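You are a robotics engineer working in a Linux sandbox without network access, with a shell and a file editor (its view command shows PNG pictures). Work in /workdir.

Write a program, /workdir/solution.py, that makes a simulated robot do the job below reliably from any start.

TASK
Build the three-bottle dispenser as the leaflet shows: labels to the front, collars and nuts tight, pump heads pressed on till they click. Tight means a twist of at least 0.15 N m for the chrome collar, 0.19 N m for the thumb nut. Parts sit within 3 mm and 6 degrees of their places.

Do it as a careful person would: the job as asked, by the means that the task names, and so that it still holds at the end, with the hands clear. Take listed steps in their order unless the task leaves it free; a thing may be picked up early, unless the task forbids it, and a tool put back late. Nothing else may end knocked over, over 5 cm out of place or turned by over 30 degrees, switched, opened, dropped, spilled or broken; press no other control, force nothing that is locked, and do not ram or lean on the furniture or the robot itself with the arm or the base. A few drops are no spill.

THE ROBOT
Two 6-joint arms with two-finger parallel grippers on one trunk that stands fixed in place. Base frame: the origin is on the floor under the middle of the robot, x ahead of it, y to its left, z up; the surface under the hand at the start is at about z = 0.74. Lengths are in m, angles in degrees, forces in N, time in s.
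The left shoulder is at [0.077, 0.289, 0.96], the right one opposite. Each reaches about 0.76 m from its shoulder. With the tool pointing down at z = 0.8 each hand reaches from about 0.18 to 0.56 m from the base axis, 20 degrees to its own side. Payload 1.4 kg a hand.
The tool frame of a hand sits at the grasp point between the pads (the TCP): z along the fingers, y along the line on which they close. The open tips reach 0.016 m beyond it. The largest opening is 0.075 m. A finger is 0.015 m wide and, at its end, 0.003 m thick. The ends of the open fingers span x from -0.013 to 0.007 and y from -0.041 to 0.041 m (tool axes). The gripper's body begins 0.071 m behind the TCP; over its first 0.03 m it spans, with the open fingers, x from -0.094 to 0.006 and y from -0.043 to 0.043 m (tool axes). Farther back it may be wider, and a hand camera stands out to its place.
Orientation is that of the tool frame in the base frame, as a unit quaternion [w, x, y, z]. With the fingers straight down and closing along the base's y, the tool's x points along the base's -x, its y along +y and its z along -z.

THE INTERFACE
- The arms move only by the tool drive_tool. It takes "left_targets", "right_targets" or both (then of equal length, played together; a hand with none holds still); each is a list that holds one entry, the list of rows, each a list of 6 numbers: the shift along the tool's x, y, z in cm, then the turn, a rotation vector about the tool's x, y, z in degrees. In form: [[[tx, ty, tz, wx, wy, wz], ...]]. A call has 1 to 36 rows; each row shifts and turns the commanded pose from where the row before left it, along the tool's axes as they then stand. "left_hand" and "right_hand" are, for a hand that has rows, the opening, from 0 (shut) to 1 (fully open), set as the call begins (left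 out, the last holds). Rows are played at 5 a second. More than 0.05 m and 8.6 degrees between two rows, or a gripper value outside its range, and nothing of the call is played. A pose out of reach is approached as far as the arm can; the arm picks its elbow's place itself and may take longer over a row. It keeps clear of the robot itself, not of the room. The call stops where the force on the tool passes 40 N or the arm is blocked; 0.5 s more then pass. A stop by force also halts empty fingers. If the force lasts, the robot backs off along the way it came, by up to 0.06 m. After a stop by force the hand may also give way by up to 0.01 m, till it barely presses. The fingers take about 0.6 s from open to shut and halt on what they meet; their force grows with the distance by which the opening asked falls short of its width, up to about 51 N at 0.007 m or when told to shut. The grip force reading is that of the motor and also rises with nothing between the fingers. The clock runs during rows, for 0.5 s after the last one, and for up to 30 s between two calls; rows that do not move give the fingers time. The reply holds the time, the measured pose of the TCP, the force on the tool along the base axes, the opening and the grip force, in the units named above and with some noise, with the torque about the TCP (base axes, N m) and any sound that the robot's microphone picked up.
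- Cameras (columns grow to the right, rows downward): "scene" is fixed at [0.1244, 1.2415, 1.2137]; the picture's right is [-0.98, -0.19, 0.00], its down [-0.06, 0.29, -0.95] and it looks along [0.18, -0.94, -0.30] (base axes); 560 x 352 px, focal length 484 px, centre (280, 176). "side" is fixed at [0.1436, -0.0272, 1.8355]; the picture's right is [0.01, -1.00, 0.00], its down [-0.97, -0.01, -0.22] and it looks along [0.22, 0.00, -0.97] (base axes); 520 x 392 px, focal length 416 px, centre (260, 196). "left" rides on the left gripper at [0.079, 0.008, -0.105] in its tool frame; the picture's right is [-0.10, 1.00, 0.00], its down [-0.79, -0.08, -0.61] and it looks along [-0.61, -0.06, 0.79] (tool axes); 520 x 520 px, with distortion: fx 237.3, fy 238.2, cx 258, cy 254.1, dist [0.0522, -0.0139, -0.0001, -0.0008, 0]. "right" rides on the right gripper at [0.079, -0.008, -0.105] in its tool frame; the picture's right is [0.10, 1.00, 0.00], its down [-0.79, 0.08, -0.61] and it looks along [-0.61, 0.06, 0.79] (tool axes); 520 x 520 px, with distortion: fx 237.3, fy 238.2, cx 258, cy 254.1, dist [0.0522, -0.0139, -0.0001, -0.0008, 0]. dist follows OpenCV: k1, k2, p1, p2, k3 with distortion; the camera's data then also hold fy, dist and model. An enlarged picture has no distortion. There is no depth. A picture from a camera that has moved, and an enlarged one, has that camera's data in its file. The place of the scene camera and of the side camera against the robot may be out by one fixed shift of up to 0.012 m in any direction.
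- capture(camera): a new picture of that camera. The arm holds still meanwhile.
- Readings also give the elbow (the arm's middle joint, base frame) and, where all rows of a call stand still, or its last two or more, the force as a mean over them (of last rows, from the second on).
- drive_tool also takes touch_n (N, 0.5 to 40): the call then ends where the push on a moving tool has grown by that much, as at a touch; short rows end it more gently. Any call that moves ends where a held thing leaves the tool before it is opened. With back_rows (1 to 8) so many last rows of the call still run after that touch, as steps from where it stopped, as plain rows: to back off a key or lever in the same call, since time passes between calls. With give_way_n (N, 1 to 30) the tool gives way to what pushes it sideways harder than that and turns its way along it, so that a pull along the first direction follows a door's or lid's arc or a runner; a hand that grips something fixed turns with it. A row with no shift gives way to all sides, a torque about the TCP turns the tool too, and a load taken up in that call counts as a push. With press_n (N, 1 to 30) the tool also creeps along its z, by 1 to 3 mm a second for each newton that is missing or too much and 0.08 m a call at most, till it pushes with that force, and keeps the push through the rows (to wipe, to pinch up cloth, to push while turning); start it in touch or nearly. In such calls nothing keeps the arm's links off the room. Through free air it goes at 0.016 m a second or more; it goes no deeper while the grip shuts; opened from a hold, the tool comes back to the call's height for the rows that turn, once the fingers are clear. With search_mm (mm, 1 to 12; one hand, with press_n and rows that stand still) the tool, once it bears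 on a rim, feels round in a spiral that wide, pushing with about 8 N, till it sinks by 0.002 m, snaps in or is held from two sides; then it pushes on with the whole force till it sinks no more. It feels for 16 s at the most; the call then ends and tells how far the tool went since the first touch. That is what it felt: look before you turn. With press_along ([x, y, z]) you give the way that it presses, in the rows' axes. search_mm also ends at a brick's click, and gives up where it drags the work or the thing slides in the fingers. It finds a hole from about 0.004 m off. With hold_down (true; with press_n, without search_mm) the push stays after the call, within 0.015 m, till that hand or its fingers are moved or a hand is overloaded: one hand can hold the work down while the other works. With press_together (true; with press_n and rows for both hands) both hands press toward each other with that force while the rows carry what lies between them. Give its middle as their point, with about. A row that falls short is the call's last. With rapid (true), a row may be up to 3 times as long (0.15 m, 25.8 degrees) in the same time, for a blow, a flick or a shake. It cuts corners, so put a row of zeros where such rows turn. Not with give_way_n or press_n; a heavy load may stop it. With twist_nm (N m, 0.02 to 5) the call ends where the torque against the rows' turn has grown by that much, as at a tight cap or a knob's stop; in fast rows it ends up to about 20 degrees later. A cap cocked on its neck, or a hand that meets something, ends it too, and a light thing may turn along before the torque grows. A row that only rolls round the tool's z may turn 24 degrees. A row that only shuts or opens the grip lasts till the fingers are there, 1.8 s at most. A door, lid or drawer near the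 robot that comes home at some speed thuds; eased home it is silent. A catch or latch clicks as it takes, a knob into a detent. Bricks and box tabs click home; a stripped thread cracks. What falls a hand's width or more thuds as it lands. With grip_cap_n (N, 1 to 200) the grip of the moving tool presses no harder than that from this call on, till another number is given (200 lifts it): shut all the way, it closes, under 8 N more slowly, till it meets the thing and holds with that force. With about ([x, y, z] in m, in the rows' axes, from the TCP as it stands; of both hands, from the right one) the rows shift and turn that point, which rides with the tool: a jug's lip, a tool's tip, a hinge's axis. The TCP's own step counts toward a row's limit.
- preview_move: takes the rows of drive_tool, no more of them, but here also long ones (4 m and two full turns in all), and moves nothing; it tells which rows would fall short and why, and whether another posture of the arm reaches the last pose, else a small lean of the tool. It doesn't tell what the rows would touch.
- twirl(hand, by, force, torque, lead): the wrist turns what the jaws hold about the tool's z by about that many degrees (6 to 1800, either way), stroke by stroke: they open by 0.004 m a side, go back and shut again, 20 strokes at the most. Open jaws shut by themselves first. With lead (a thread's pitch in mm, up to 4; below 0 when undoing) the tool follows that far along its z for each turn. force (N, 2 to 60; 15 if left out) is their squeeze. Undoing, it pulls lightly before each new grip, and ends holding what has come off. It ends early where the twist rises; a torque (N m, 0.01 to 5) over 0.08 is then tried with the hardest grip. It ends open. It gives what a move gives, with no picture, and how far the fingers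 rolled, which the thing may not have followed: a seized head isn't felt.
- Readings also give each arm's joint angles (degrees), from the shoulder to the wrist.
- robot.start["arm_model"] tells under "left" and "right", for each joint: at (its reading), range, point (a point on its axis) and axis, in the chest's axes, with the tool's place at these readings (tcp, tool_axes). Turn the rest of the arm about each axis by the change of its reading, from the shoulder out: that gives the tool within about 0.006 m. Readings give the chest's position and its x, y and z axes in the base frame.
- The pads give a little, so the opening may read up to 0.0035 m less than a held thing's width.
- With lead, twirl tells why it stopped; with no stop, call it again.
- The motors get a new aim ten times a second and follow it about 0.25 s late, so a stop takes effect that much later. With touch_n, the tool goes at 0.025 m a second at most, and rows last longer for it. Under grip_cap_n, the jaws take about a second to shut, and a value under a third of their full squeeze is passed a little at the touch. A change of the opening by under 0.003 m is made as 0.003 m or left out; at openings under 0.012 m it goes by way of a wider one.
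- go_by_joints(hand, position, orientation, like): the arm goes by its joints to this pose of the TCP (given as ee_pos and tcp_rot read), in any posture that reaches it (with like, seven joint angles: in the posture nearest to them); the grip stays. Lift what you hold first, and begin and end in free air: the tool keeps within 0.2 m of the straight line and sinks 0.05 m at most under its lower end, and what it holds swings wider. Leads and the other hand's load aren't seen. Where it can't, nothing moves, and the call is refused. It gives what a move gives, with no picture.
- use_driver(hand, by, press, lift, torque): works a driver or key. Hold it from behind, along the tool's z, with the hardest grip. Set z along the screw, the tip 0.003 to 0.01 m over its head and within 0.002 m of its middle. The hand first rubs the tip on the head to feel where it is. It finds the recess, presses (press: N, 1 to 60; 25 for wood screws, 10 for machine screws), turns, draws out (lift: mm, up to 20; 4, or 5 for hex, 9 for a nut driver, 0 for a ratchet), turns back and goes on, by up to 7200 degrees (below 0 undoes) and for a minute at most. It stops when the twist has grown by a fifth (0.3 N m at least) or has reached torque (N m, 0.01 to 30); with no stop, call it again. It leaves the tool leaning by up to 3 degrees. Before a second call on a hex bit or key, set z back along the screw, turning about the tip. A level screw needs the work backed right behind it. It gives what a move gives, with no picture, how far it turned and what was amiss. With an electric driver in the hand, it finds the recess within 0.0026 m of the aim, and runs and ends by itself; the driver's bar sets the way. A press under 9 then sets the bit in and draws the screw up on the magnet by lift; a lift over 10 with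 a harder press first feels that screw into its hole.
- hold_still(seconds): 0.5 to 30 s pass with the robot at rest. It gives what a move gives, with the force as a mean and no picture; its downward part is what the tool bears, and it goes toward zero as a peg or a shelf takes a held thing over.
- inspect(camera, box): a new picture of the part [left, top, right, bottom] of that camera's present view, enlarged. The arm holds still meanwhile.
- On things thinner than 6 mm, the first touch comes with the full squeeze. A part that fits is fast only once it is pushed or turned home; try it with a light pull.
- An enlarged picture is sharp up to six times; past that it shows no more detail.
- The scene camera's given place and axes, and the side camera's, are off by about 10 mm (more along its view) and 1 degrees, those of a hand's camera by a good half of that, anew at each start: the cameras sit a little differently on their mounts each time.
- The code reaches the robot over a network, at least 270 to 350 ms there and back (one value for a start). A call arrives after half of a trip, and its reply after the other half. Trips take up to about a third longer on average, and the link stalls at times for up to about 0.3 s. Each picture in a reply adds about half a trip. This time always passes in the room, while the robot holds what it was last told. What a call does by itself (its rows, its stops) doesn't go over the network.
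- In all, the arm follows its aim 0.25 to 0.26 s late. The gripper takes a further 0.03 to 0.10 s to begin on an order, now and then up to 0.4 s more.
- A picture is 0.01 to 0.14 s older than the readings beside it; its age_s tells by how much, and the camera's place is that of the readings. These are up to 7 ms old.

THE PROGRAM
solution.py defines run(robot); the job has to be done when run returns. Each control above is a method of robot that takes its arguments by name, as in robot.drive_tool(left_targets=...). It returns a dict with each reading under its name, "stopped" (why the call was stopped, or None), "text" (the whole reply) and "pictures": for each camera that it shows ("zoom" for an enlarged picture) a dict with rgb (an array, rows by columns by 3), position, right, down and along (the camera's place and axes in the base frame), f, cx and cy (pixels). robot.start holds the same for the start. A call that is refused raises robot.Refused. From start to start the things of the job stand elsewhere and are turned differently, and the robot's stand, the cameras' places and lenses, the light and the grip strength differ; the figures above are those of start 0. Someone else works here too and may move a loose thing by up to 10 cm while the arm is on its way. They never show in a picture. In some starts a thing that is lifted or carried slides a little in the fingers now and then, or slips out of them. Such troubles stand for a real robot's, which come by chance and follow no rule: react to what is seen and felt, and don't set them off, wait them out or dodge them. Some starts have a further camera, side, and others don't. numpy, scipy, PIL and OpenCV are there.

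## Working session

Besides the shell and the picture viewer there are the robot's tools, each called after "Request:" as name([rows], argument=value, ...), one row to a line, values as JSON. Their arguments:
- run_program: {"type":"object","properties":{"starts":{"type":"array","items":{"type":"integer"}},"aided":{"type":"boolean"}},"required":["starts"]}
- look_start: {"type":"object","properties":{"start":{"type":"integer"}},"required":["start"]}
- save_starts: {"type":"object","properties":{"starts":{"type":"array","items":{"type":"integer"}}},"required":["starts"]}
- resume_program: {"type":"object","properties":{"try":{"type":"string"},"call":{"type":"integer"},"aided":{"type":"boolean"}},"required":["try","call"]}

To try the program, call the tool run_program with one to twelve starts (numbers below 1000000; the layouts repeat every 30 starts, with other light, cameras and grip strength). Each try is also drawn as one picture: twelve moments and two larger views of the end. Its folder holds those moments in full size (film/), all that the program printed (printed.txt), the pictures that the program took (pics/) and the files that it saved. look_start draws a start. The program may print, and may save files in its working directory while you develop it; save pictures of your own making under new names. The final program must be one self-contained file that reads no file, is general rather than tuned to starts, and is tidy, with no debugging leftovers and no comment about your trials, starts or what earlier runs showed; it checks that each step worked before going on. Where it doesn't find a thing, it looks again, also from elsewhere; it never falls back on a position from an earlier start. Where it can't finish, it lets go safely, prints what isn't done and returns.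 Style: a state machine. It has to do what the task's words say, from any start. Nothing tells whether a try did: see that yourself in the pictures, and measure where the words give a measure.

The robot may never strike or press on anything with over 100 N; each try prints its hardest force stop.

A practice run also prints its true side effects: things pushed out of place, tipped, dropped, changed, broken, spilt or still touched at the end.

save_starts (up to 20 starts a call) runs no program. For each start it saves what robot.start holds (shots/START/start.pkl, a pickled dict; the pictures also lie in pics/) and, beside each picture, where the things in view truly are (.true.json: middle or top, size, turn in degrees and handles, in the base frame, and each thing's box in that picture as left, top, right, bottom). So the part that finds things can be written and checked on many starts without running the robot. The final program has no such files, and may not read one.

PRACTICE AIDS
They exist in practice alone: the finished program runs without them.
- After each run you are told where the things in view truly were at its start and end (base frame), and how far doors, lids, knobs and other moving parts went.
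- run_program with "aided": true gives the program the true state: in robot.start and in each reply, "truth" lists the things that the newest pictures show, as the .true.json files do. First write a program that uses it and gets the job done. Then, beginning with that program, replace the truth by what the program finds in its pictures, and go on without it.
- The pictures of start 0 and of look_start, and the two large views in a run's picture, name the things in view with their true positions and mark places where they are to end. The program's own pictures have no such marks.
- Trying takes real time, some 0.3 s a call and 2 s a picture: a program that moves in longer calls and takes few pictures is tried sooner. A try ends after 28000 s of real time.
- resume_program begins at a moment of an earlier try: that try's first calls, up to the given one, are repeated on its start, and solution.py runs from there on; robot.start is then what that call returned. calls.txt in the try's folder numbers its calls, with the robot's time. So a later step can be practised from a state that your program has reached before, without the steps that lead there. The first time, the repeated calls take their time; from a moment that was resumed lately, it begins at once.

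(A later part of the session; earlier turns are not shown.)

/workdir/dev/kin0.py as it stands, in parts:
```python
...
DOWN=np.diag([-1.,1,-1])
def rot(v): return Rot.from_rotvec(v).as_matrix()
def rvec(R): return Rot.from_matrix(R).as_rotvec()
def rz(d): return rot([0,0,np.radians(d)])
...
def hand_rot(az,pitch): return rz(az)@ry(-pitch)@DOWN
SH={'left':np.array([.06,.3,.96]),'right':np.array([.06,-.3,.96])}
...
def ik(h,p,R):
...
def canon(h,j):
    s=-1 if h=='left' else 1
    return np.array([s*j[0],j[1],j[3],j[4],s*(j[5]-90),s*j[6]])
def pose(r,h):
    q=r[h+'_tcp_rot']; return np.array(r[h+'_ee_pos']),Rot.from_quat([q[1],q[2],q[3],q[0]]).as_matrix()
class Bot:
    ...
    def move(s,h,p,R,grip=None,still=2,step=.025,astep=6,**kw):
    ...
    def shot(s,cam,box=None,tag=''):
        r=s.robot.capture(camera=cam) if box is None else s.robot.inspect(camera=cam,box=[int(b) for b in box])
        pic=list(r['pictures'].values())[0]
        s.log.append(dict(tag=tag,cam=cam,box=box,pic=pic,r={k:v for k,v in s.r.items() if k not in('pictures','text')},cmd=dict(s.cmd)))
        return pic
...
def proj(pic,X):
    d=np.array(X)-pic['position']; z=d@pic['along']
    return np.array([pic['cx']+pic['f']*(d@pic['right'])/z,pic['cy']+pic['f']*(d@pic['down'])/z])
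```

View /tmp/a.png

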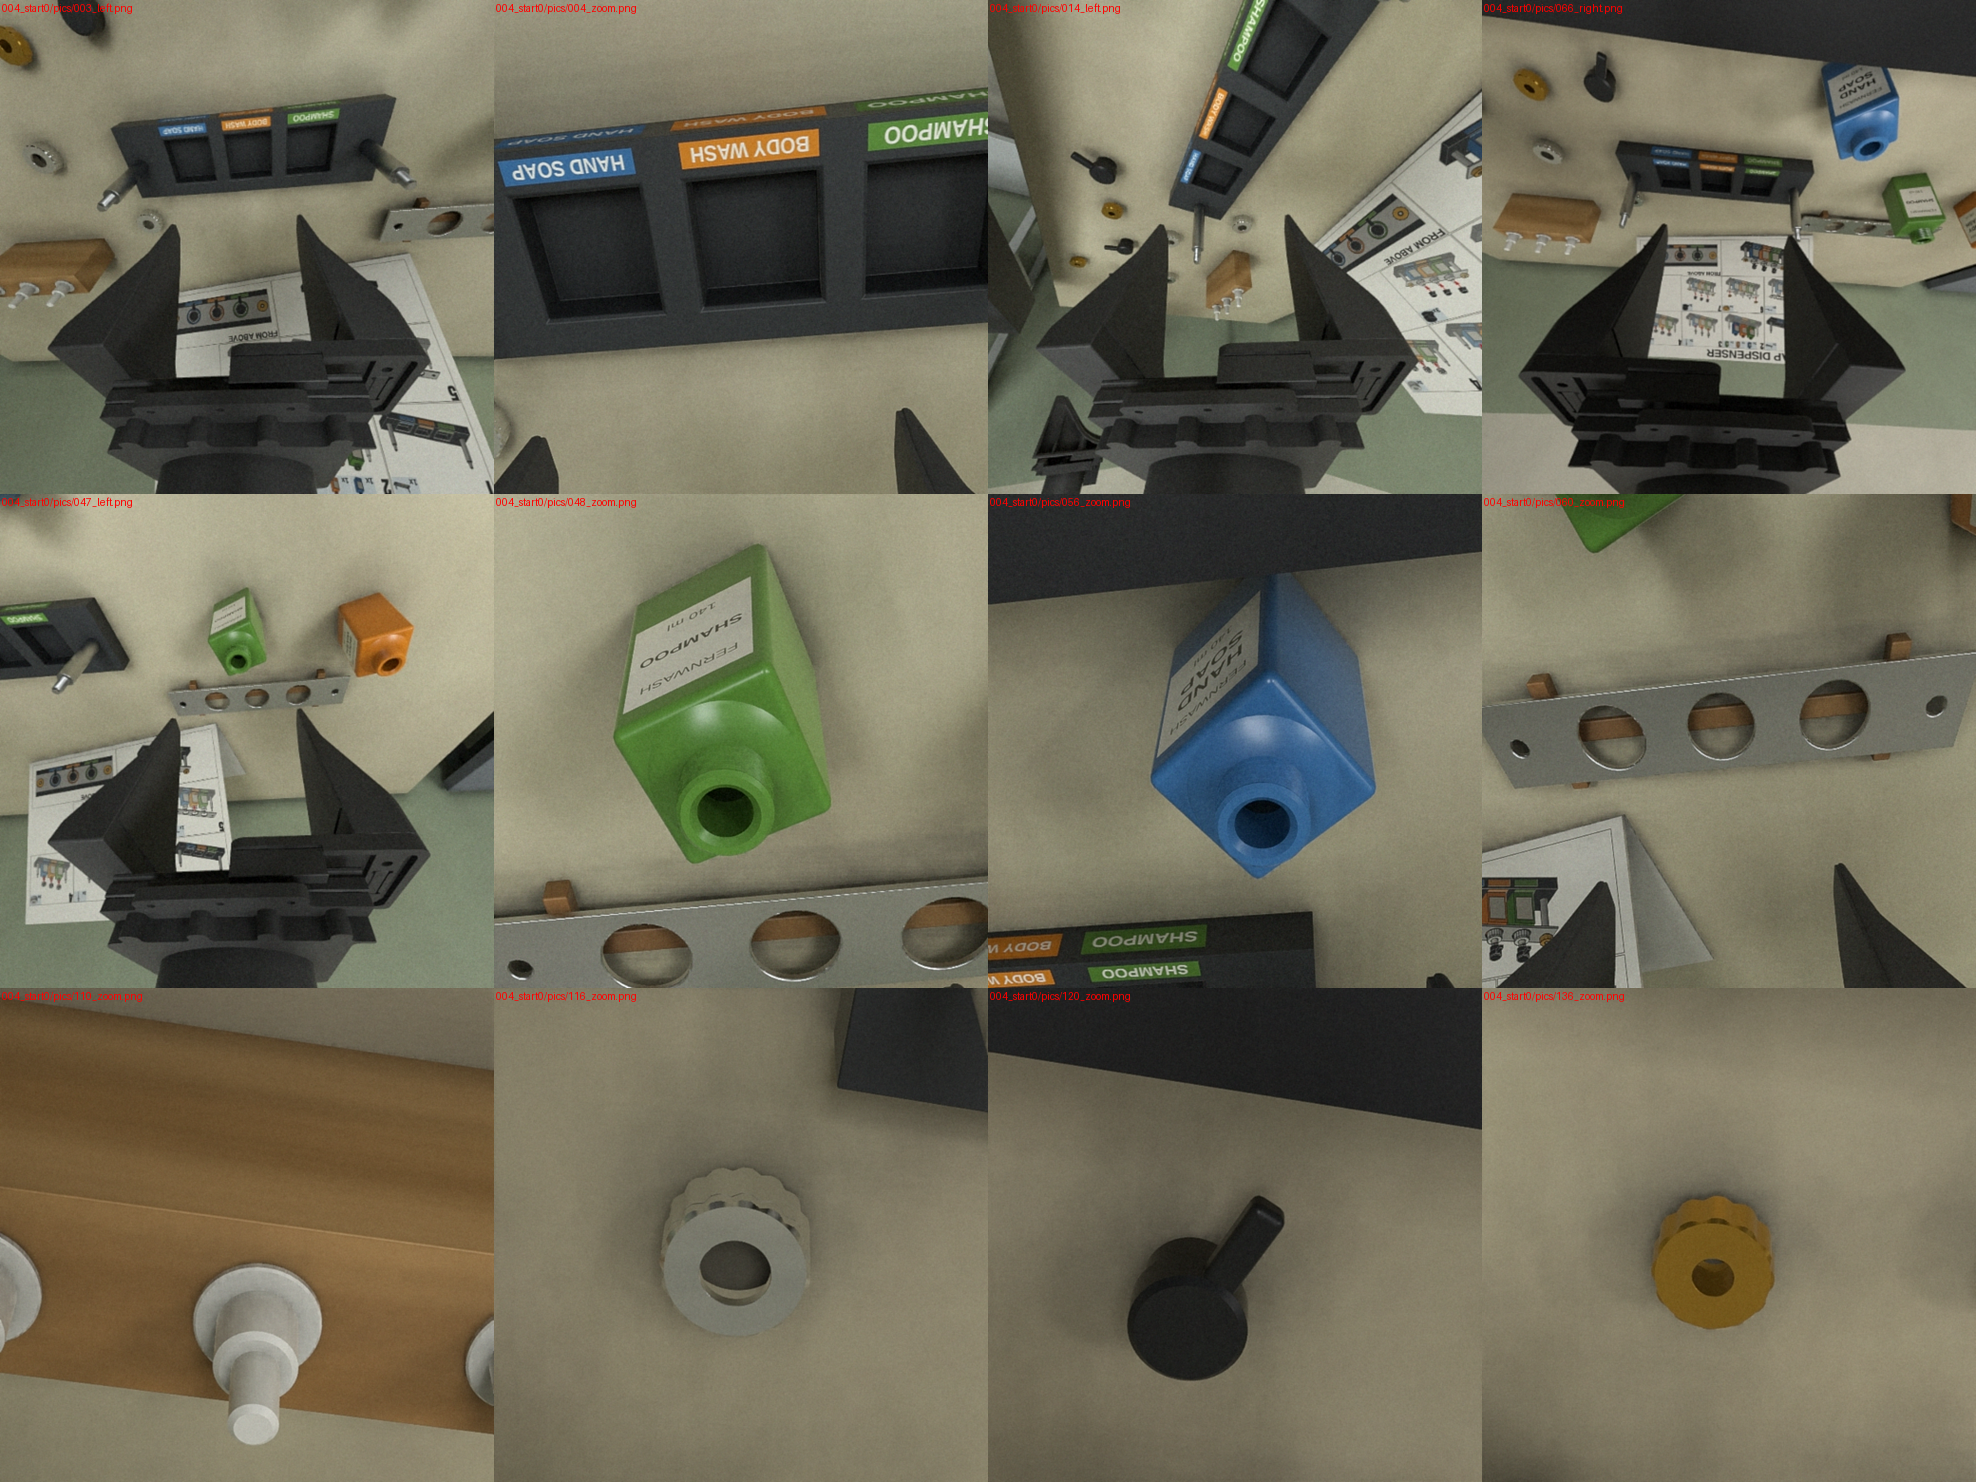

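```bash
cd /workdir; cat > dev/vis0.py <<'E'
import numpy as np, cv2, pickle
from kin0 import *
def T_(R=np.eye(3),p=(0,0,0)):
    T=np.eye(4);T[:3,:3]=R;T[:3,3]=p;return T
def inv(T): return T_(T[:3,:3].T,-T[:3,:3].T@T[:3,3])
def ap(T,P): return P@T[:3,:3].T+T[:3,3]
def nud(x): return T_(rot(x[3:6]),x[:3])
class View:
    def __init__(s,pic):
        s.rgb=pic['rgb']; R=np.array([pic['right'],pic['down'],pic['along']]).T
        s.T=T_(Rot.from_matrix(R).as_matrix(),pic['position'])
        s.f=np.array([pic['f'],pic.get('fy',pic['f'])]); s.c=np.array([pic['cx'],pic['cy']])-.5
        s.k=np.array(pic.get('dist',np.zeros(5)),float)
        s.img=cv2.GaussianBlur(np.sqrt(s.rgb.astype(np.float32)+4),(0,0),.6)
    def proj(s,C):
        n=C[...,:2]/np.maximum(C[...,2:],1e-3); x,y=n[...,0],n[...,1]; r=np.minimum(x*x+y*y,3); k=s.k
        g=1+k[0]*r+k[1]*r*r
        return np.stack([x*g+2*k[2]*x*y+k[3]*(r+2*x*x),y*g+k[2]*(r+2*y*y)+2*k[3]*x*y],-1)*s.f+s.c
    def ray(s,u):
        K=np.array([[s.f[0],0,s.c[0]],[0,s.f[1],s.c[1]],[0,0,1]])
        n=cv2.undistortPoints(np.array(u,float).reshape(-1,1,2),K,s.k).reshape(-1,2)
        return np.c_[n,np.ones(len(n))]
    def edges(s,u,n,reach):
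        t=np.arange(-reach-1,reach+1.01,.5); tg=n[:,::-1]*[1,-1]
        pr=0
        for o in(-1,0,1):
            g=(u[:,None]+t[None,:,None]*n[:,None]+o*tg[:,None]).astype(np.float32)
            pr=pr+cv2.remap(s.img,g[...,0],g[...,1],cv2.INTER_LINEAR,borderMode=cv2.BORDER_REPLICATE)/3
        d=np.linalg.norm(pr[:,2:]-pr[:,:-2],axis=2); t=t[1:-1]
        pk=(d[:,1:-1]>=d[:,:-2])&(d[:,1:-1]>d[:,2:])
        sc=np.sqrt(d[:,1:-1])*pk*np.exp(-.5*(t[1:-1]/reach)**2)
        i=sc.argmax(1)+1; a=np.arange(len(u)); l,m,r=d[a,i-1],d[a,i],d[a,i+1]
        off=t[i]+.25*(l-r)/np.minimum(l-2*m+r,-1e-6)
        return off,m*(sc.max(1)>0)
def seg(a,b,n):
    a=np.array(a,float);b=np.array(b,float);t=(np.arange(n)+.5)/n
    return np.c_[a+t[:,None]*(b-a),np.tile((b-a)/np.linalg.norm(b-a),(n,1))]
def rect(x0,x1,y0,y1,z,nx,ny):
    return np.vstack([seg((x0,y0,z),(x1,y0,z),nx),seg((x0,y1,z),(x1,y1,z),nx),seg((x0,y0,z),(x0,y1,z),ny),seg((x1,y0,z),(x1,y1,z),ny)])
def ring(x,y,z,r,n):
    a=(np.arange(n)+.5)*2*np.pi/n;c,s=np.cos(a),np.sin(a)
    return np.c_[x+r*c,y+r*s,z+0*a,-s,c,0*a]
def flank(x,y,z0,z1,r,eye,n):
    d=eye[:2]-[x,y];b=np.arctan2(d[1],d[0]);w=np.arccos(min(r/np.hypot(*d),1))
    return np.vstack([seg((x+r*np.cos(a),y+r*np.sin(a),z0),(x+r*np.cos(a),y+r*np.sin(a),z1),n) for a in(b-w,b+w)])
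def hidden(eye,P,solids,eps=3e-4):
    D=P-eye;out=np.zeros(len(P),bool);D=np.where(abs(D)<1e-9,1e-9,D)
    for so in solids:
        if len(so)==6:
            lo=(np.array(so[::2])+eps-eye)/D;hi=(np.array(so[1::2])-eps-eye)/D
            a=np.minimum(lo,hi).max(1);b=np.maximum(lo,hi).min(1)
        else:
            x,y,z0,z1,r=so;e=eye[:2]-[x,y];A=(D[:,:2]**2).sum(1);B=D[:,:2]@e;q=B*B-A*(e@e-(r-eps)**2);w=np.sqrt(np.maximum(q,0))
            lo=(z0+eps-eye[2])/D[:,2];hi=(z1-eps-eye[2])/D[:,2]
            a=np.maximum((-B-w)/A,np.minimum(lo,hi));b=np.minimum((-B+w)/A,np.maximum(lo,hi))
        out|=(a<b)&(a<1)&(b>0)
    return out
def draw(v,u,col=(255,0,0),sc=2,im=None):
    if im is None: im=cv2.resize(v.rgb,None,fx=sc,fy=sc,interpolation=cv2.INTER_CUBIC)
    for p in u:
        if abs(p).max()<5000: cv2.circle(im,tuple(np.round(((p+.5)*sc-.5)*16).astype(int)),14,col,-1,cv2.LINE_AA,4)
    return im
def save(f,ims,cols):
    h=max(i.shape[0] for i in ims);w=max(i.shape[1] for i in ims);M=np.zeros((h*((len(ims)+cols-1)//cols),w*cols,3),np.uint8)
    for k,i in enumerate(ims): M[k//cols*h:k//cols*h+i.shape[0],k%cols*w:k%cols*w+i.shape[1]]=i
    cv2.imwrite(f,M[...,::-1])
E
cat > dev/t1.py <<'E'
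from vis0 import *
from scipy.optimize import least_squares
np.set_printoptions(precision=2,suppress=True,linewidth=150)
L=[l for l in pickle.load(open('../runs/004_start0/log.pkl','rb')) if l['tag'] in('stand','standz')]
G0=dict(h=.022,pitch=.062,lw=.023,l0=-.035,l1=-.027,py=.115,pr=.007,ph=.096,sr=.004,pk=.0238,top=.11)
K=list(G0)
def model(g,eye):
    g=dict(zip(K,g));h=g['h']
    E=[rect(-.038,.038,-.132,.132,h,8,24),rect(-.038,.038,-.132,.132,0,8,24)]
    so=[(-.038,.038,-.132,.132,0,h)]
    for y in(-1,0,1):
        y*=g['pitch'];E+=[rect(g['l0'],g['l1'],y-g['lw'],y+g['lw'],h,2,7)]
    for y in(-g['py'],g['py']):
        E+=[flank(0,y,h+.005,g['ph'],g['pr'],eye,12),flank(0,y,g['ph'],g['top']-.002,g['sr'],eye,3),ring(0,y,g['top']-.0005,g['sr'],8),ring(0,y,g['ph'],g['pr'],12)]
        so+=[(0,y,h,g['ph'],g['pr']),(0,y,h,g['top'],g['sr'])]
    return np.vstack(E),so
W=T_(p=(.37,.05,.74))
masks={}
for h in SH:
    m=np.max([l['pic']['rgb'].mean(2) for l in L if l['cam']==h and l['box'] is None],0)<85
    masks[h]=cv2.dilate(cv2.morphologyEx(m.astype(np.uint8),cv2.MORPH_OPEN,np.ones((3,3))),np.ones((9,9)))>0
def corr(v,l,C,g,reach):
    eye=inv(C)[:3,3];E,so=model(g,eye);u=v.proj(ap(C,E[:,:3]));t=v.proj(ap(C,E[:,:3]+1e-4*E[:,3:]))-u
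    n=t[:,::-1]*[1,-1]/np.linalg.norm(t,axis=1)[:,None]
    ok=~hidden(eye,E[:,:3],so)&(u>3).all(1)&(u<516).all(1)
    if l['box'] is None: ui=np.clip(u,0,519).astype(int);ok&=~masks[l['cam']][ui[:,1],ui[:,0]]
    off,st=v.edges(u,n,reach);ok&=st>.35
    return ok,n,(u*n).sum(1)+off,u
def res(v,C,g,c):
    ok,n,d,_=c;E,_=model(g,inv(C)[:3,3]);return ((v.proj(ap(C,E[ok,:3]))*n[ok]).sum(1)-d[ok])
g=np.array([G0[k] for k in K]);V=[View(l['pic']) for l in L];Cs=[]
for v,l in zip(V,L):
    C0=inv(v.T)@W;best=None
    zf=v.f[0]/237
    # coarse: shift that best puts the top face on dark pixels
    dark=(v.rgb.mean(2)<75).astype(np.float32)-.5
    hsv=cv2.cvtColor(v.rgb,cv2.COLOR_RGB2HSV);dark[hsv[...,1]>130]=.5
    if l['box'] is None: dark[masks[l['cam']]]=0
    P=np.array([(x,y,z) for x in np.linspace(-.036,.036,6) for y in np.linspace(-.13,.13,20) for z in(.022,)]);Q=rect(-.052,.044,-.14,.14,.022,8,24)[:,:3]
    for a in np.arange(-7,7.1,.7):
        for b in np.arange(-7,7.1,.7):
            C=nud(np.r_[0,0,0,np.radians([a,b,0])])@C0
            f=lambda P:cv2.remap(dark,*v.proj(ap(C,P)).astype(np.float32).T[:,None],cv2.INTER_LINEAR).mean()
            sc=f(P)-f(Q)
            if best is None or sc>best[0]:best=sc,C
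    C=best[1]
    for reach in(10,7,5,3,3,2):
        c=corr(v,l,C,g,reach*zf**.5)
        x=least_squares(lambda x:np.r_[res(v,C@nud(x),g,c),x*[200,200,200,30,30,30]],np.zeros(6),loss='cauchy',f_scale=reach/4,x_scale=.01,max_nfev=8).x;C=C@nud(x)
    Cs.append(C)
def joint(reach):
    global g,Cs
    cs=[corr(v,l,C,g,reach) for v,l,C in zip(V,L,Cs)]
    for it in range(3):
        H=np.eye(len(g))*1e4;bb=np.zeros(len(g));keep=[]
        for v,C,c in zip(V,Cs,cs):
            r=res(v,C,g,c);w=1/(1+(r/.5)**2)
            A=np.array([(res(v,C@nud(e*1e-6),g,c)-r)/1e-6 for e in np.eye(6)]).T;B=np.array([(res(v,C,g+e*1e-6,c)-r)/1e-6 for e in np.eye(len(g))]).T
            Ai=np.linalg.inv(A.T@(w[:,None]*A)+np.eye(6));AB=A.T@(w[:,None]*B);Ar=A.T@(w*r)
            H+=B.T@(w[:,None]*B)-AB.T@Ai@AB;bb+=B.T@(w*r)-AB.T@Ai@Ar;keep.append((Ai,AB,Ar))
        dg=-np.linalg.solve(H,bb);g=g+dg;Cs=[C@nud(-Ai@(Ar+AB@dg)) for C,(Ai,AB,Ar) in zip(Cs,keep)]
    print(dict(zip(K,np.round(g*1000,2).tolist())));return cs
for r in(3,3,2.5,2,2,2):cs=joint(r)
out=[];ims=[]
for v,l,C,c in zip(V,L,Cs,cs):
    Tc=W@inv(C);h=l['cam'];Tt=T_(*pose(l['r'],h)[::-1]);M=inv(Tt)@v.T;Ttrue=Tc@inv(M);D=inv(Tt)@Ttrue;r=res(v,C,g,c)
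    q=canon(h,l['r'][h+'_joint angles']);qt=ik(h,Ttrue[:3,3],Ttrue[:3,:3])
    print(h[0],len(r),'%.2f'%np.median(abs(r)),'tool',D[:3,3]*1000,np.degrees(rvec(D[:3,:3])),'q',q.round(),'dq',qt-q)
    out.append((h,q,Tt,v.T,Tc,len(r)));ims.append(draw(v,c[3][c[0]]))
pickle.dump(out,open('cal0.pkl','wb'));save('/tmp/a.png',[ims[i][:620] for i in(0,1,4,20)],2)
E
cd dev; time python3 t1.py
```

```text
{'h': 22.93, 'pitch': 62.08, 'lw': 23.23, 'l0': -35.28, 'l1': -27.16, 'py': 116.05, 'pr': 6.82, 'ph': 96.12, 'sr': 3.76, 'pk': 23.8, 'top': 110.0}
{'h': 23.12, 'pitch': 62.2, 'lw': 23.28, 'l0': -35.35, 'l1': -27.22, 'py': 116.35, 'pr': 6.79, 'ph': 95.73, 'sr': 3.67, 'pk': 23.8, 'top': 109.39}
{'h': 23.14, 'pitch': 62.23, 'lw': 23.29, 'l0': -35.35, 'l1': -27.22, 'py': 116.41, 'pr': 6.78, 'ph': 95.31, 'sr': 3.68, 'pk': 23.8, 'top': 108.97}
{'h': 23.13, 'pitch': 62.22, 'lw': 23.28, 'l0': -35.35, 'l1': -27.21, 'py': 116.4, 'pr': 6.78, 'ph': 94.92, 'sr': 3.74, 'pk': 23.8, 'top': 108.65}
{'h': 23.13, 'pitch': 62.22, 'lw': 23.28, 'l0': -35.35, 'l1': -27.22, 'py': 116.4, 'pr': 6.78, 'ph': 94.59, 'sr': 3.78, 'pk': 23.8, 'top': 108.41}
{'h': 23.13, 'pitch': 62.22, 'lw': 23.28, 'l0': -35.34, 'l1': -27.21, 'py': 116.39, 'pr': 6.78, 'ph': 94.27, 'sr': 3.8, 'pk': 23.8, 'top': 108.31}
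l 217 0.21 tool [4.01 0.36 2.41] [ 2.5  -1.83  0.27] q [-35.  38.  72.  70.  -0. -36.] dq [ 0.11 -3.62  6.2  -5.39  0.93  0.36]
l 83 0.06 tool [ 3.07 -6.83  2.72] [ 2.32 -1.48  0.19] q [-35.  38.  72.  70.  -0. -36.] dq [-0.57 -2.03  3.78 -4.17  0.96 -0.4 ]
l 219 0.24 tool [2.99 1.21 3.28] [ 2.38 -2.09  0.26] q [-31.  50.  58.  74.   1. -30.] dq [ 0.27 -4.5   8.34 -6.83  1.05  0.45]
l 207 0.20 tool [ 0.19  1.28 -0.75] [ 1.38 -2.22  0.17] q [-36.   2. 112.  43.  -1.  -3.] dq [ 0.84 -2.02  2.47 -2.6   1.59  1.07]
l 213 0.14 tool [ 6.31  1.72 -2.29] [ 2.75 -0.22 -1.02] q [-46.  19. 107.  43. -27. -68.] dq [-0.53 -2.95  4.64 -4.34  0.75 -0.29]
l 159 0.16 tool [-2.22  0.42  1.46] [ 0.12 -2.46  0.66] q [-40.  19. 101.  44.   4.  16.] dq [ 0.23 -1.45  2.47 -3.35  0.9   0.78]
l 145 0.39 tool [10.3  -8.6   4.37] [-3.6  -2.31 -1.79] q [-55.  21.  87.  62. -20. -66.] dq [-2.99  3.84 -3.53  3.52 -3.86 -6.05]
l 209 0.24 tool [-3.29  2.93 -0.58] [-0.72 -1.74  1.52] q [-22.  -5. 124.  36.  24.  41.] dq [ 0.35 -0.86  0.98 -1.84  0.89  1.07]
l 225 0.27 tool [2.78 1.58 2.03] [ 2.33 -2.06  0.19] q [-35.  33.  65.  81.   0. -23.] dq [ 0.58 -3.86  6.31 -5.13  1.52  0.85]
l 212 0.17 tool [ 3.74 -3.36 -2.66] [ 2.13 -1.78 -0.13] q [-57. -14. 129.  40. -17. -31.] dq [-0.87 -2.83  2.62 -2.33  0.51 -0.07]
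l 212 0.15 tool [ 4.32 -1.29 -1.49] [ 2.49 -1.59 -0.  ] q [-44.  14. 108.  44. -12. -37.] dq [-0.2  -2.85  3.89 -3.76  1.01  0.43]
l 211 0.19 tool [ 4.77 -0.11 -1.59] [ 2.76 -1.38 -0.06] q [-38.  18. 104.  43. -13. -39.] dq [ 0.05 -3.09  4.47 -4.27  1.26  0.57]
l 210 0.27 tool [ 5.02 -0.01  2.26] [ 2.72 -1.57  0.36] q [-37.  34.  69.  77.   0. -43.] dq [-0.13 -4.02  6.56 -5.5   0.92  0.17]
l 234 0.24 tool [-3.44  1.28  1.61] [-0.18 -1.91  0.62] q [-33.  10.  92.  67.   6.  29.] dq [ 0.21 -0.86  1.28 -2.12  0.75  0.62]
l 214 0.18 tool [ 1.   -0.76 -2.05] [ 1.52 -2.5   0.34] q [-46. -27. 139.  34.  -7. -10.] dq [ 0.48 -3.27  2.44 -1.95  1.41  1.05]
l 198 0.17 tool [ 2.08 -1.3  -0.67] [ 1.92 -2.18  0.31] q [-41.   2. 108.  54.  -6. -17.] dq [ 0.24 -2.75  3.08 -3.1   1.23  0.84]
l 163 0.16 tool [-1.91  0.86 -1.69] [ 0.73 -2.42  0.68] q [-35.   2. 129.  17.   4.   6.] dq [ 0.63 -1.51  1.94 -2.68  1.32  1.02]
l 171 0.59 tool [ -6.93   4.84 -12.11] [3.23 1.41 2.62] q [-61.  -1. 111.  58. -32. -68.] dq [ 1.47 -3.43 -0.01 -0.11  3.02  5.64]
r 206 0.26 tool [13.83  4.31  8.36] [-0.04 -0.79 -1.99] q [70. 22. 88. 61. 25. 70.] dq [ 1.76  1.02  1.79 -2.29  0.99 -0.22]
r 207 0.18 tool [7.41 2.21 5.96] [-0.   -0.89 -2.42] q [ 55.  25. 101.  28.  20.  34.] dq [ 0.97  0.38  2.02 -2.82  1.09 -1.61]
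r 205 0.17 tool [12.1   1.64  6.24] [-0.56 -0.29 -2.17] q [54. 44. 66. 64. 23. 75.] dq [ 1.16  0.04  2.39 -2.72  0.25 -1.2 ]
r 194 0.20 tool [9.98 2.04 7.49] [-0.19 -1.18 -2.52] q [ 64.   9. 118.  29.  24.  43.] dq [ 1.53  0.66  2.46 -3.59  1.39 -1.47]
r 168 0.37 tool [ 7.88 -1.58  9.24] [ 0.57 -1.91 -2.98] q [ 47.  47.  60.  68.  -1. -12.] dq [-0.04 -4.06  9.23 -7.14  0.04 -3.04]
r 189 0.18 tool [7.43 2.71 7.98] [ 0.32 -1.07 -2.7 ] q [ 57.  12. 110.  34.  13.  27.] dq [ 1.3   0.11  2.67 -3.41  1.24 -1.69]
r 219 0.24 tool [4.74 4.5  8.41] [ 1.36 -1.33 -2.99] q [46.  8. 99. 52. -2. -6.] dq [ 1.74 -1.6   4.23 -4.14  1.74 -1.46]
r 172 0.14 tool [5.77 1.25 7.67] [ 0.35 -1.2  -2.73] q [ 53.  21. 107.  25.  10.  19.] dq [ 0.9   0.17  2.4  -3.52  1.08 -2.06]
r 204 0.18 tool [12.05  1.68  8.3 ] [-0.24 -0.13 -1.83] q [62. 48. 50. 78. 27. 81.] dq [ 0.86  0.18  2.62 -2.64  0.1  -0.89]
r 204 0.20 tool [8.75 4.77 8.45] [ 0.05 -0.96 -2.53] q [52. 31. 61. 76.  9. 35.] dq [ 1.53 -1.75  5.13 -4.03  0.9  -1.21]
r 214 0.20 tool [13.31  4.13  6.86] [-0.08 -0.71 -2.24] q [67. 16. 94. 57. 26. 63.] dq [ 1.84  0.7   2.04 -2.23  0.98 -0.43]
r 127 0.45 tool [4.13 4.73 9.04] [ 2.06 -0.88 -1.25] q [ 49.  55.  41.  76.  -2. -19.] dq [ 1.03 -4.77 10.94 -7.65  1.85 -0.09]
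r 217 0.21 tool [6.67 4.17 6.55] [ 0.66 -1.16 -2.93] q [ 57.   1. 111.  36.  10.  15.] dq [ 1.77 -0.23  2.67 -3.1   1.93 -1.57]
r 215 0.21 tool [8.62 2.52 6.34] [-0.09 -0.93 -2.36] q [ 60.  10. 110.  37.  22.  42.] dq [ 1.3   0.34  2.11 -2.8   1.15 -1.37]
r 163 0.34 tool [10.23 -1.62  6.4 ] [-0.69 -2.48 -2.89] q [46. 39. 71. 55.  6. 21.] dq [ 0.51 -4.02  8.97 -7.39  0.36 -2.53]
r 213 0.21 tool [9.24 1.78 8.07] [-0.28 -0.41 -2.16] q [54. 33. 82. 54. 18. 58.] dq [ 0.94  0.28  2.12 -2.58  0.43 -1.31]
real	0m18.937s
user	0m18.604s
sys	0m0.456s
```

View /tmp/a.png

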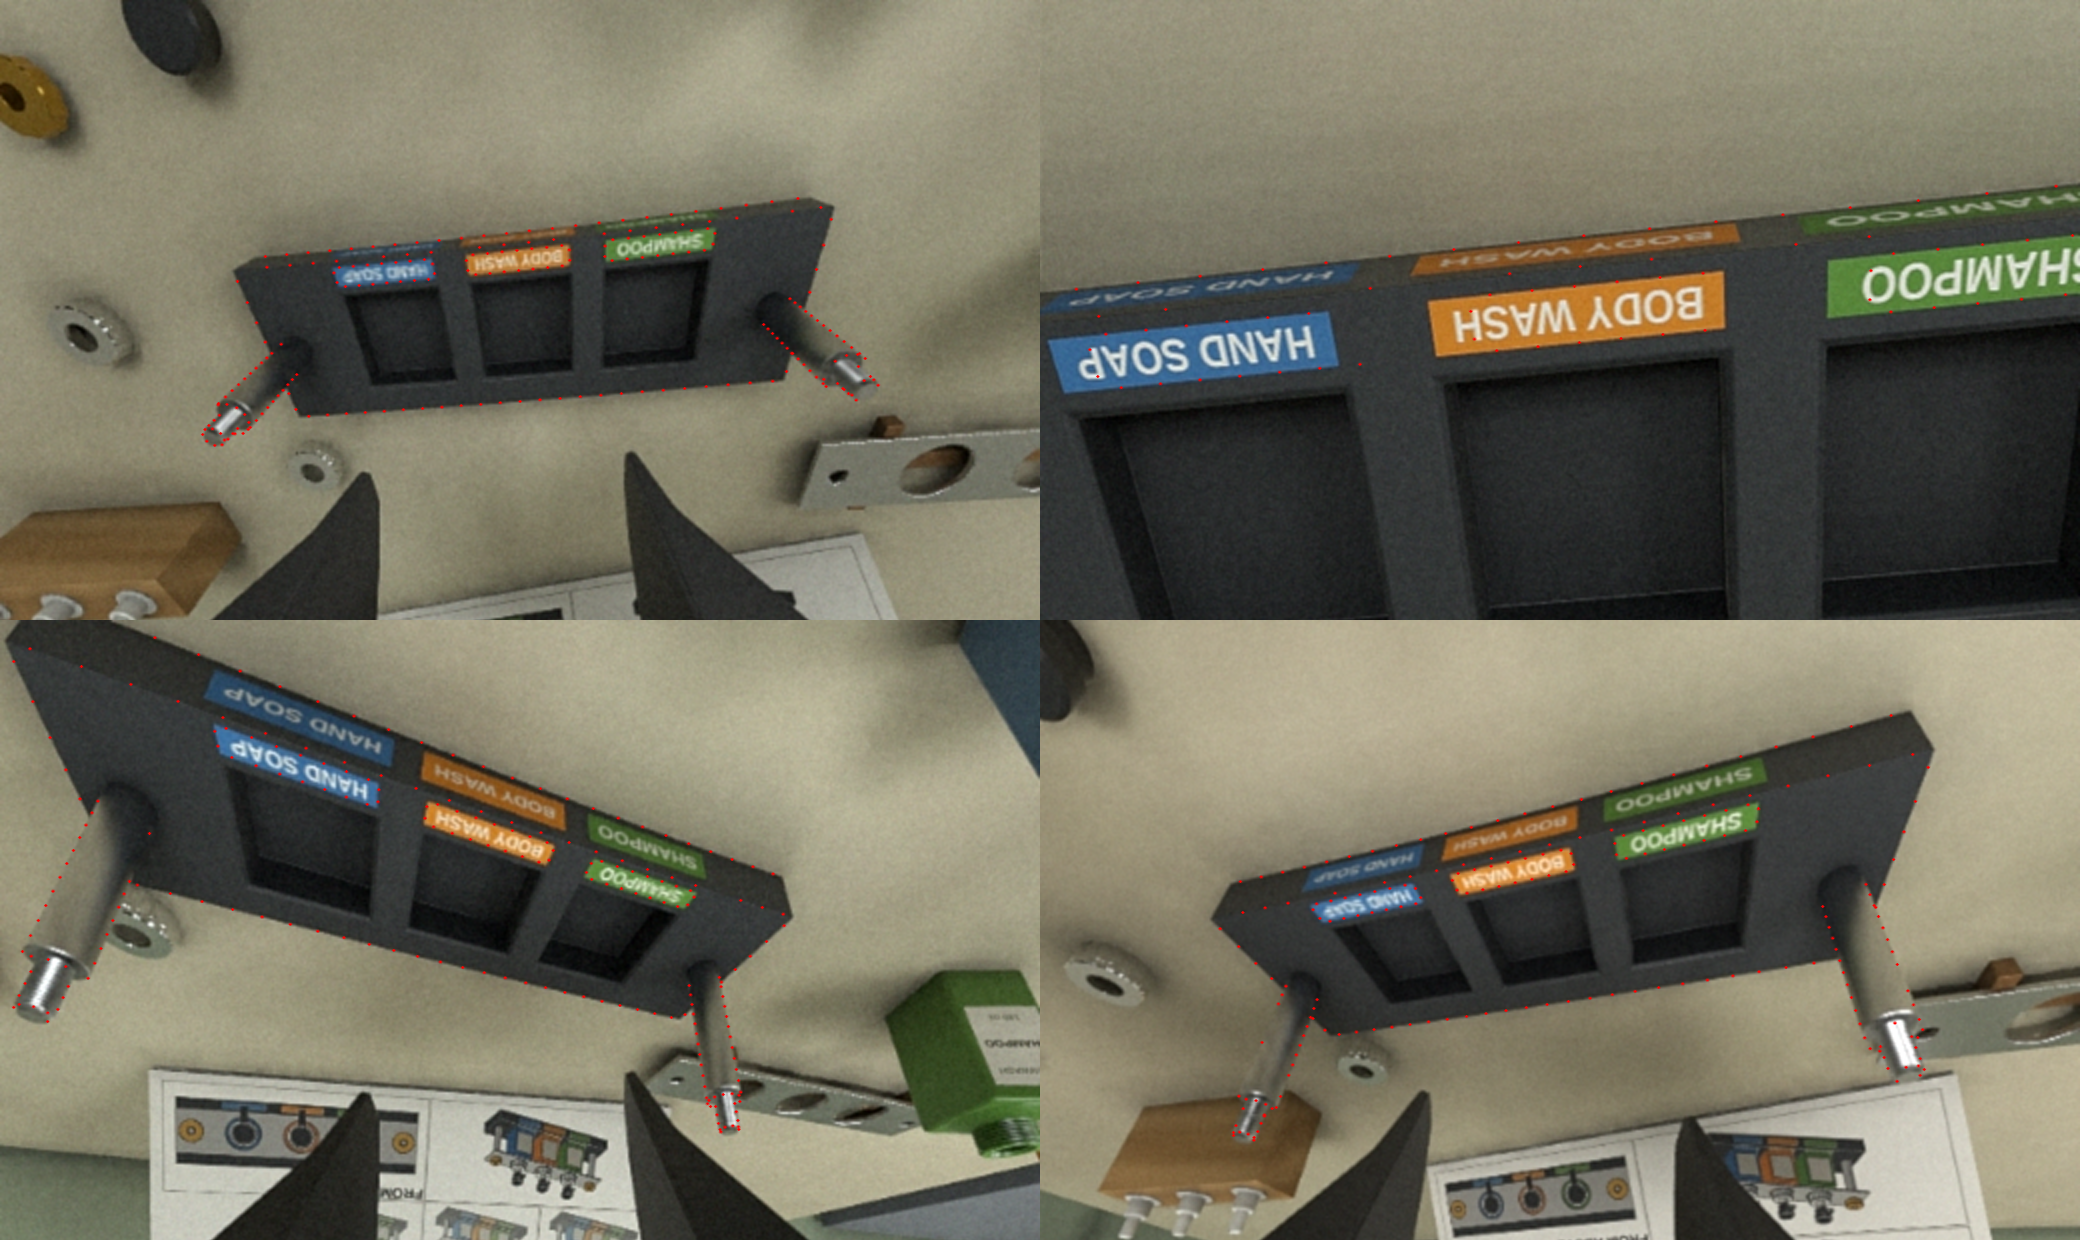

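```bash
cd /workdir/dev; cat >> kin0.py <<'E'
AX=np.array([[0,0,1.],[0,1,0],[0,1,0],[0,1,0],[-1,0,0],[0,0,-1]])
PT=np.array([[0,0,0.],[.02,0,0],[.02,0,.264],[.265,0,.324],[.265,0,.25],[.265,0,.25]])
Q0=np.radians([0,0,90,90,0,0])
def chain(h,q):
    T=np.eye(4);T[:3,3]=SH[h];out=[]
    for a,p,d in zip(AX,PT,q-Q0):
        out.append((T[:3,:3]@p+T[:3,3],T[:3,:3]@a))
        R=rot(a*d);S=np.eye(4);S[:3,:3]=R;S[:3,3]=p-R@p;T=T@S
    E=np.eye(4);E[:3,:3]=DOWN;E[:3,3]=[.221,0,.0837]
    return T@E,out
def gravity(h,q):
    T,o=chain(h,q)
    M=[(1.5,(o[1][0]+o[2][0])/2,2),(1.0,(o[2][0]+o[3][0])/2,3),(.45,(o[3][0]+o[4][0])/2,4),(.4,o[4][0],5),(.7,T[:3,3]+T[:3,:3]@[-.035,0,-.11],6)]
    return np.array([sum(np.cross(c-p,[0,0,-9.81*m])@a for m,c,k in M if k>j) for j,(p,a) in enumerate(o)])
E
sed -i 's/np.sqrt(s.rgb.astype(np.float32)+4),(0,0),.6)/16*(s.rgb.astype(np.float32)\/255)**GAM,(0,0),.6)/; s/^class View:/GAM=1.0\nclass View:/' vis0.py
python3 - <<'E'
s=open('t1.py').read()
s=s.replace("G0=dict(h=.022,pitch=.062,lw=.023,l0=-.035,l1=-.027,py=.115,pr=.007,ph=.096,sr=.004,pk=.0238,top=.11)","import sys,vis0; vis0.GAM=float(sys.argv[1])\nG0=dict(h=.023,pitch=.062,lw=.023,l0=-.035,l1=-.027,py=.116,pr=.007,ph=.092,sr=.004,pk=.0238,top=.108)").replace("st>.35","st>.15")
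s=s.replace("    print(h[0],len(r)","    A=np.array([(res(v,inv(Tc@nud(e*1e-6))@W,g,c)-r)/1e-6 for e in np.eye(6)]).T;w=1/(1+(r/.5)**2);I=A.T@(w[:,None]*A)\n    if 0:print(h[0],len(r)").replace("Tc,len(r))","Tc,I,np.median(abs(r)))")
s=s.replace("    print(dict(zip(K,np.round(g*1000,2).tolist())));return cs","    return cs").replace("out=[];ims=[]","out=[];ims=[];print(dict(zip(K,np.round(g*1000,2).tolist())))")+"print(np.round([o[-1] for o in out],2))"
open('t1.py','w').write(s)
E
for g in 2.2 1.5 1; do python3 t1.py $g; done
cat > t2.py <<'E'
from vis0 import *
from scipy.optimize import least_squares
np.set_printoptions(precision=2,suppress=True,linewidth=170)
D=pickle.load(open('cal0.pkl','rb'))
for h in SH:
  d=[o for o in D if o[0]==h and o[-1]<.3 and o[5][0,0]>0]
  def err(x,o):
    q=np.radians(o[1]);tau=gravity(h,q);M=inv(o[2])@o[3]
    T=nud(x[18:24])@chain(h,q+x[:6]+x[6:12]*tau)[0]@inv(chain(h,q)[0])@o[2]@nud(x[12:18])@M
    e=inv(o[4])@T;return np.r_[e[:3,3],rvec(e[:3,:3])]
  def wt(I): return np.linalg.cholesky(np.linalg.inv(np.linalg.inv(I)*.3+np.diag([3e-4]*3+[1e-3]*3)**2)).T
  for name,sig in dict(mount=[1e-6]*12+[.01]*3+[.1]*3+[1e-6]*6,joints=[.05]*6+[1e-6]*6+[.01]*3+[.1]*3+[1e-6]*6,full=[.05]*6+[.02]*6+[.01]*3+[.1]*3+[1e-6]*6,base=[.05]*6+[.02]*6+[.01]*3+[.1]*3+[.02]*6).items():
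    sig=np.array(sig)
    s=least_squares(lambda y:np.concatenate([wt(o[5])@err(y*sig,o) for o in d]+[y]),np.zeros(24),loss='soft_l1',f_scale=2);x=s.x*sig
    E=np.array([err(x,o) for o in d])*([1e3]*3+[57.3]*3)
    print(h,name,len(d),round(s.cost,1),'rms',np.median(abs(E),0)*1.48,'\n   off',np.degrees(x[:6]),'k',np.degrees(x[6:12]),'mount',x[12:15]*1e3,np.degrees(x[15:18]))
E
python3 t2.py
```

```text
{'h': 23.89, 'pitch': 62.1, 'lw': 22.96, 'l0': -35.02, 'l1': -28.27, 'py': 116.1, 'pr': 6.85, 'ph': 91.84, 'sr': 3.87, 'pk': 23.8, 'top': 108.69}
[0.24 0.3  0.34 0.15 0.21 0.17 0.46 0.29 0.24 0.16 0.19 0.25 0.24 0.22 0.21 0.15 0.19 0.56 0.19 0.22 0.21 0.16 0.42 0.17 0.21 0.34 0.19 0.17 0.18
 0.23 0.22 0.17 0.51 0.29]
{'h': 23.5, 'pitch': 62.11, 'lw': 23.08, 'l0': -35.22, 'l1': -27.45, 'py': 116.18, 'pr': 6.82, 'ph': 91.57, 'sr': 3.83, 'pk': 23.8, 'top': 108.41}
[0.22 0.27 0.3  0.16 0.16 0.18 0.47 0.25 0.22 0.17 0.16 0.22 0.25 0.22 0.2  0.14 0.15 0.66 0.21 0.21 0.21 0.18 0.32 0.15 0.23 0.18 0.18 0.16 0.17
 0.15 0.22 0.18 0.4  0.25]
{'h': 23.32, 'pitch': 62.16, 'lw': 23.18, 'l0': -35.3, 'l1': -27.33, 'py': 116.3, 'pr': 6.81, 'ph': 91.4, 'sr': 3.8, 'pk': 23.8, 'top': 108.27}
[0.21 0.18 0.27 0.17 0.17 0.27 0.45 0.22 0.23 0.18 0.17 0.21 0.27 0.24 0.18 0.16 0.17 0.63 0.22 0.19 0.19 0.18 0.39 0.17 0.23 0.16 0.19 0.17 0.18
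 0.38 0.22 0.17 0.39 0.23]
left mount 16 867.0 rms [1.74 3.28 1.77 0.44 0.6  0.61] 
   off [-0. -0. -0. -0.  0.  0.] k [ 0. -0. -0. -0.  0.  0.] mount [1.65 0.19 0.73] [ 2.01 -1.84  0.1 ]
left joints 16 366.4 rms [2.85 3.81 1.24 0.24 0.16 0.28] 
   off [-0.7  -1.08  1.79 -3.    0.36  0.93] k [-0.  0. -0.  0.  0. -0.] mount [ 3.45  5.67 -1.3 ] [ 0.67  0.01 -1.28]
left full 16 259.6 rms [2.25 1.18 0.7  0.25 0.19 0.38] 
   off [-0.65 -3.08  2.82 -1.85  0.47  1.28] k [ 0.    0.18 -0.38  1.88  3.34 -0.11] mount [4.99 5.23 5.98] [ 0.61 -0.1  -1.55]
left base 16 135.4 rms [0.36 0.22 0.58 0.09 0.1  0.12] 
   off [ 0.14 -0.59 -0.43 -2.78  0.84  1.65] k [-0.    0.07  0.17  0.7   1.98 -0.1 ] mount [3.16 4.91 4.35] [ 0.7   0.19 -1.27]
right mount 13 355.8 rms [0.81 2.54 1.78 0.45 0.21 0.48] 
   off [ 0. -0. -0. -0. -0. -0.] k [-0. -0. -0. -0.  0. -0.] mount [8.06 2.39 6.84] [-0.08 -0.56 -2.34]
right joints 13 132.3 rms [1.1  0.98 0.71 0.23 0.23 0.3 ] 
   off [ 0.66 -0.08  0.54 -1.6  -0.01 -0.11] k [ 0.  0. -0.  0.  0.  0.] mount [ 7.62 -3.49  6.44] [ 0.91  0.15 -2.07]
right full 13 120.4 rms [1.24 0.79 0.64 0.24 0.22 0.26] 
   off [ 0.83 -1.07  1.33 -1.48 -0.08 -0.69] k [-0.    0.06 -0.16  1.02  0.33 -0.01] mount [ 7.33 -3.08 10.08] [ 1.09  0.09 -1.37]
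right base 13 39.9 rms [1.02 0.36 0.53 0.09 0.11 0.08] 
   off [-0.35 -0.08  0.1  -1.69 -0.71 -0.31] k [ 0.    0.05  0.06  0.06 -0.69 -0.03] mount [ 5.58 -3.33  5.  ] [ 0.59  0.65 -2.31]
```

```bash
cd /workdir/dev; python3 t1.py 2.0 >/dev/null; python3 - <<'E'
s=open('t2.py').read()
s=s.replace("nud(x[18:24])@chain","T_(p=SH[h])@nud(x[18:24])@T_(p=-SH[h])@chain")
s=s.replace("np.degrees(x[15:18]))","np.degrees(x[15:18]),'base',x[18:21]*1e3,np.degrees(x[21:]))")
import re
s=re.sub(r"dict\(mount=.*\)\.items","dict(base=[.05]*6+[.02]*6+[.01]*3+[.1]*3+[.02]*6,nok=[.05]*6+[1e-6]*6+[.01]*3+[.1]*3+[.02]*6,nooff=[1e-6]*6+[1e-6]*6+[.01]*3+[.1]*3+[.02]*6,trans=[.05]*6+[.02]*6+[.01]*3+[.1]*3+[.02]*3+[1e-6]*3).items",s)
open('t2.py','w').write(s)
E
python3 t2.py
```

```text
left base 15 87.7 rms [0.62 0.38 0.42 0.08 0.08 0.13] 
   off [ 0.16 -0.5  -0.42 -2.43  0.7   1.64] k [ 0.    0.07  0.11  0.62  1.44 -0.09] mount [1.88 5.6  2.82] [ 0.74  0.36 -1.21] base [-9.89 -0.5  -0.27] [-0.04 -0.61  0.03]
left nok 15 96.8 rms [0.69 0.84 0.46 0.21 0.14 0.13] 
   off [ 0.07  0.34  0.07 -2.63  0.63  1.43] k [-0.  0.  0.  0.  0.  0.] mount [0.92 5.37 0.46] [ 0.72  0.5  -1.09] base [-10.97   1.13  -1.48] [-0.06 -0.6   0.01]
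left nooff 15 384.7 rms [1.42 4.09 1.87 0.27 0.21 0.12] 
   off [-0. -0. -0. -0.  0. -0.] k [ 0.  0. -0. -0.  0.  0.] mount [-2.93  8.94 -8.11] [1.13 0.43 0.08] base [ -4.87  -6.39 -23.94] [-1.48 -2.01 -0.24]
left trans 15 94.1 rms [0.69 0.68 0.48 0.12 0.11 0.13] 
   off [ 0.35 -0.66 -0.73 -2.46  0.49  1.73] k [ 0.    0.05  0.14  0.64  0.84 -0.11] mount [1.93 5.79 3.24] [ 0.74  0.29 -1.04] base [-11.34  -1.28   0.86] [ 0. -0.  0.]
right base 13 37.5 rms [0.7  0.4  0.33 0.07 0.11 0.1 ] 
   off [ 0.02  0.12  0.36 -1.97 -0.64 -0.59] k [ 0.    0.04  0.01  0.34 -0.23 -0.03] mount [ 5.48 -2.19  8.19] [ 0.75  0.6  -1.9 ] base [-6.54 -0.24  0.13] [-0.2  -1.07  0.  ]
right nok 13 41.0 rms [0.85 0.3  0.49 0.1  0.11 0.09] 
   off [ 0.04  1.    0.3  -2.07 -0.58 -0.52] k [ 0.  0.  0.  0. -0. -0.] mount [ 5.17 -1.98  7.17] [ 0.73  0.61 -1.96] base [-6.97 -1.45  0.46] [ 0.01 -1.18  0.01]
right nooff 13 158.9 rms [1.67 1.89 0.99 0.14 0.14 0.09] 
   off [-0. -0. -0. -0. -0.  0.] k [ 0.  0. -0. -0.  0. -0.] mount [ 2.06 -4.14 -0.36] [ 0.39  0.58 -2.6 ] base [ -4.56   5.86 -18.69] [ 0.73 -1.16  0.01]
right trans 13 67.7 rms [1.44 0.72 0.6  0.1  0.21 0.12] 
   off [-0.09  0.45  0.4  -1.85 -0.08 -1.27] k [ 0.   -0.01 -0.11  0.73 -0.59 -0.01] mount [ 6.01 -2.11 10.26] [ 0.84  0.32 -1.6 ] base [-9.07 -0.38  2.4 ] [-0. -0. -0.]
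```

```bash
cd /workdir; (cat dev/kin0.py; cat <<'E'
def run(robot):
    b=Bot(robot); T=robot.start['truth']
    def view(h,X,az,pit,dist,up,tag,zoom=None):
        R=hand_rot(az,pit); a=np.radians(37.6+pit-up)
        c=np.array(X)-dist*(rz(az)@[np.sin(a),0,-np.cos(a)])
        p=c-R@[.079,0,-.105]
        q=ik(h,p,R)
        if q is None: print('no',tag); return False
        b.move(h,p,R,still=4)
        pic=b.shot(h,tag=tag)
        if zoom:
            u=proj(pic,X); u=np.clip(u,zoom,520-zoom)
            b.shot(h,[u[0]-zoom,u[1]-zoom,u[0]+zoom,u[1]+zoom],tag=tag+'z')
        return True
    # friction
    rng=np.random.default_rng(1); F=[]
    for h,c in (('left',[.42,.12,.92]),('right',[.45,-.2,.92])):
        b.move(h,c,hand_rot(0,20),still=4)
        for i in range(14):
            p=np.array(c)+rng.uniform(-.02,.02,3); R=hand_rot(rng.uniform(-8,8),20+rng.uniform(-4,4))
            r=b.move(h,p,R,still=4); F.append((h,ik(h,p,R),canon(h,r[h+'_joint angles']),p,r[h+'_ee_pos'],r[h+'_force'],r[h+'_wrist_torque']))
    pickle.dump(F,open('fric.pkl','wb'))
    b.move('left',[.3,.4,.95],hand_rot(0,0))
    # fingers in own camera
    for h,c in (('left',[.3,.55,.86]),('right',[.36,-.5,.80])):
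        b.move(h,c,hand_rot(0,0),still=4)
        for g in (1,.6,.3,0):
            r=b.move(h,c,hand_rot(0,0),grip=g,still=6); print(h,g,r[h+'_gripper_width'],r[h+'_finger_force'])
            b.shot(h,tag='fing'); b.shot(h,[150,180,370,400],tag='fingz')
        b.move(h,np.array(c)*[1,1,0]+[0,0,.96],hand_rot(0,0),grip=1)
    # left gripper seen by right camera
    b.move('left',[.40,.05,.92],hand_rot(0,0),grip=.5)
    view('right',[.40,.05,.98],80,50,.36,5,'grip',110)
    b.move('left',[.40,.05,.92],hand_rot(-100,0),still=4)
    b.shot('right',tag='grip2'); b.shot('right',[150,130,370,350],tag='grip2z')
    b.move('left',[.40,.05,.92],hand_rot(-10,0)); b.move('left',[.3,.45,.97],hand_rot(0,0))
    view('right',[.5,-.25,.82],0,45,.24,10,'pumps',60)
    view('right',[.36,-.182,.75],20,35,.3,12,'collar',45)
    view('right',[.286,-.233,.75],80,35,.3,12,'head',45)
    b.save()
E
) > solution.py
```

```text
(no output)
```

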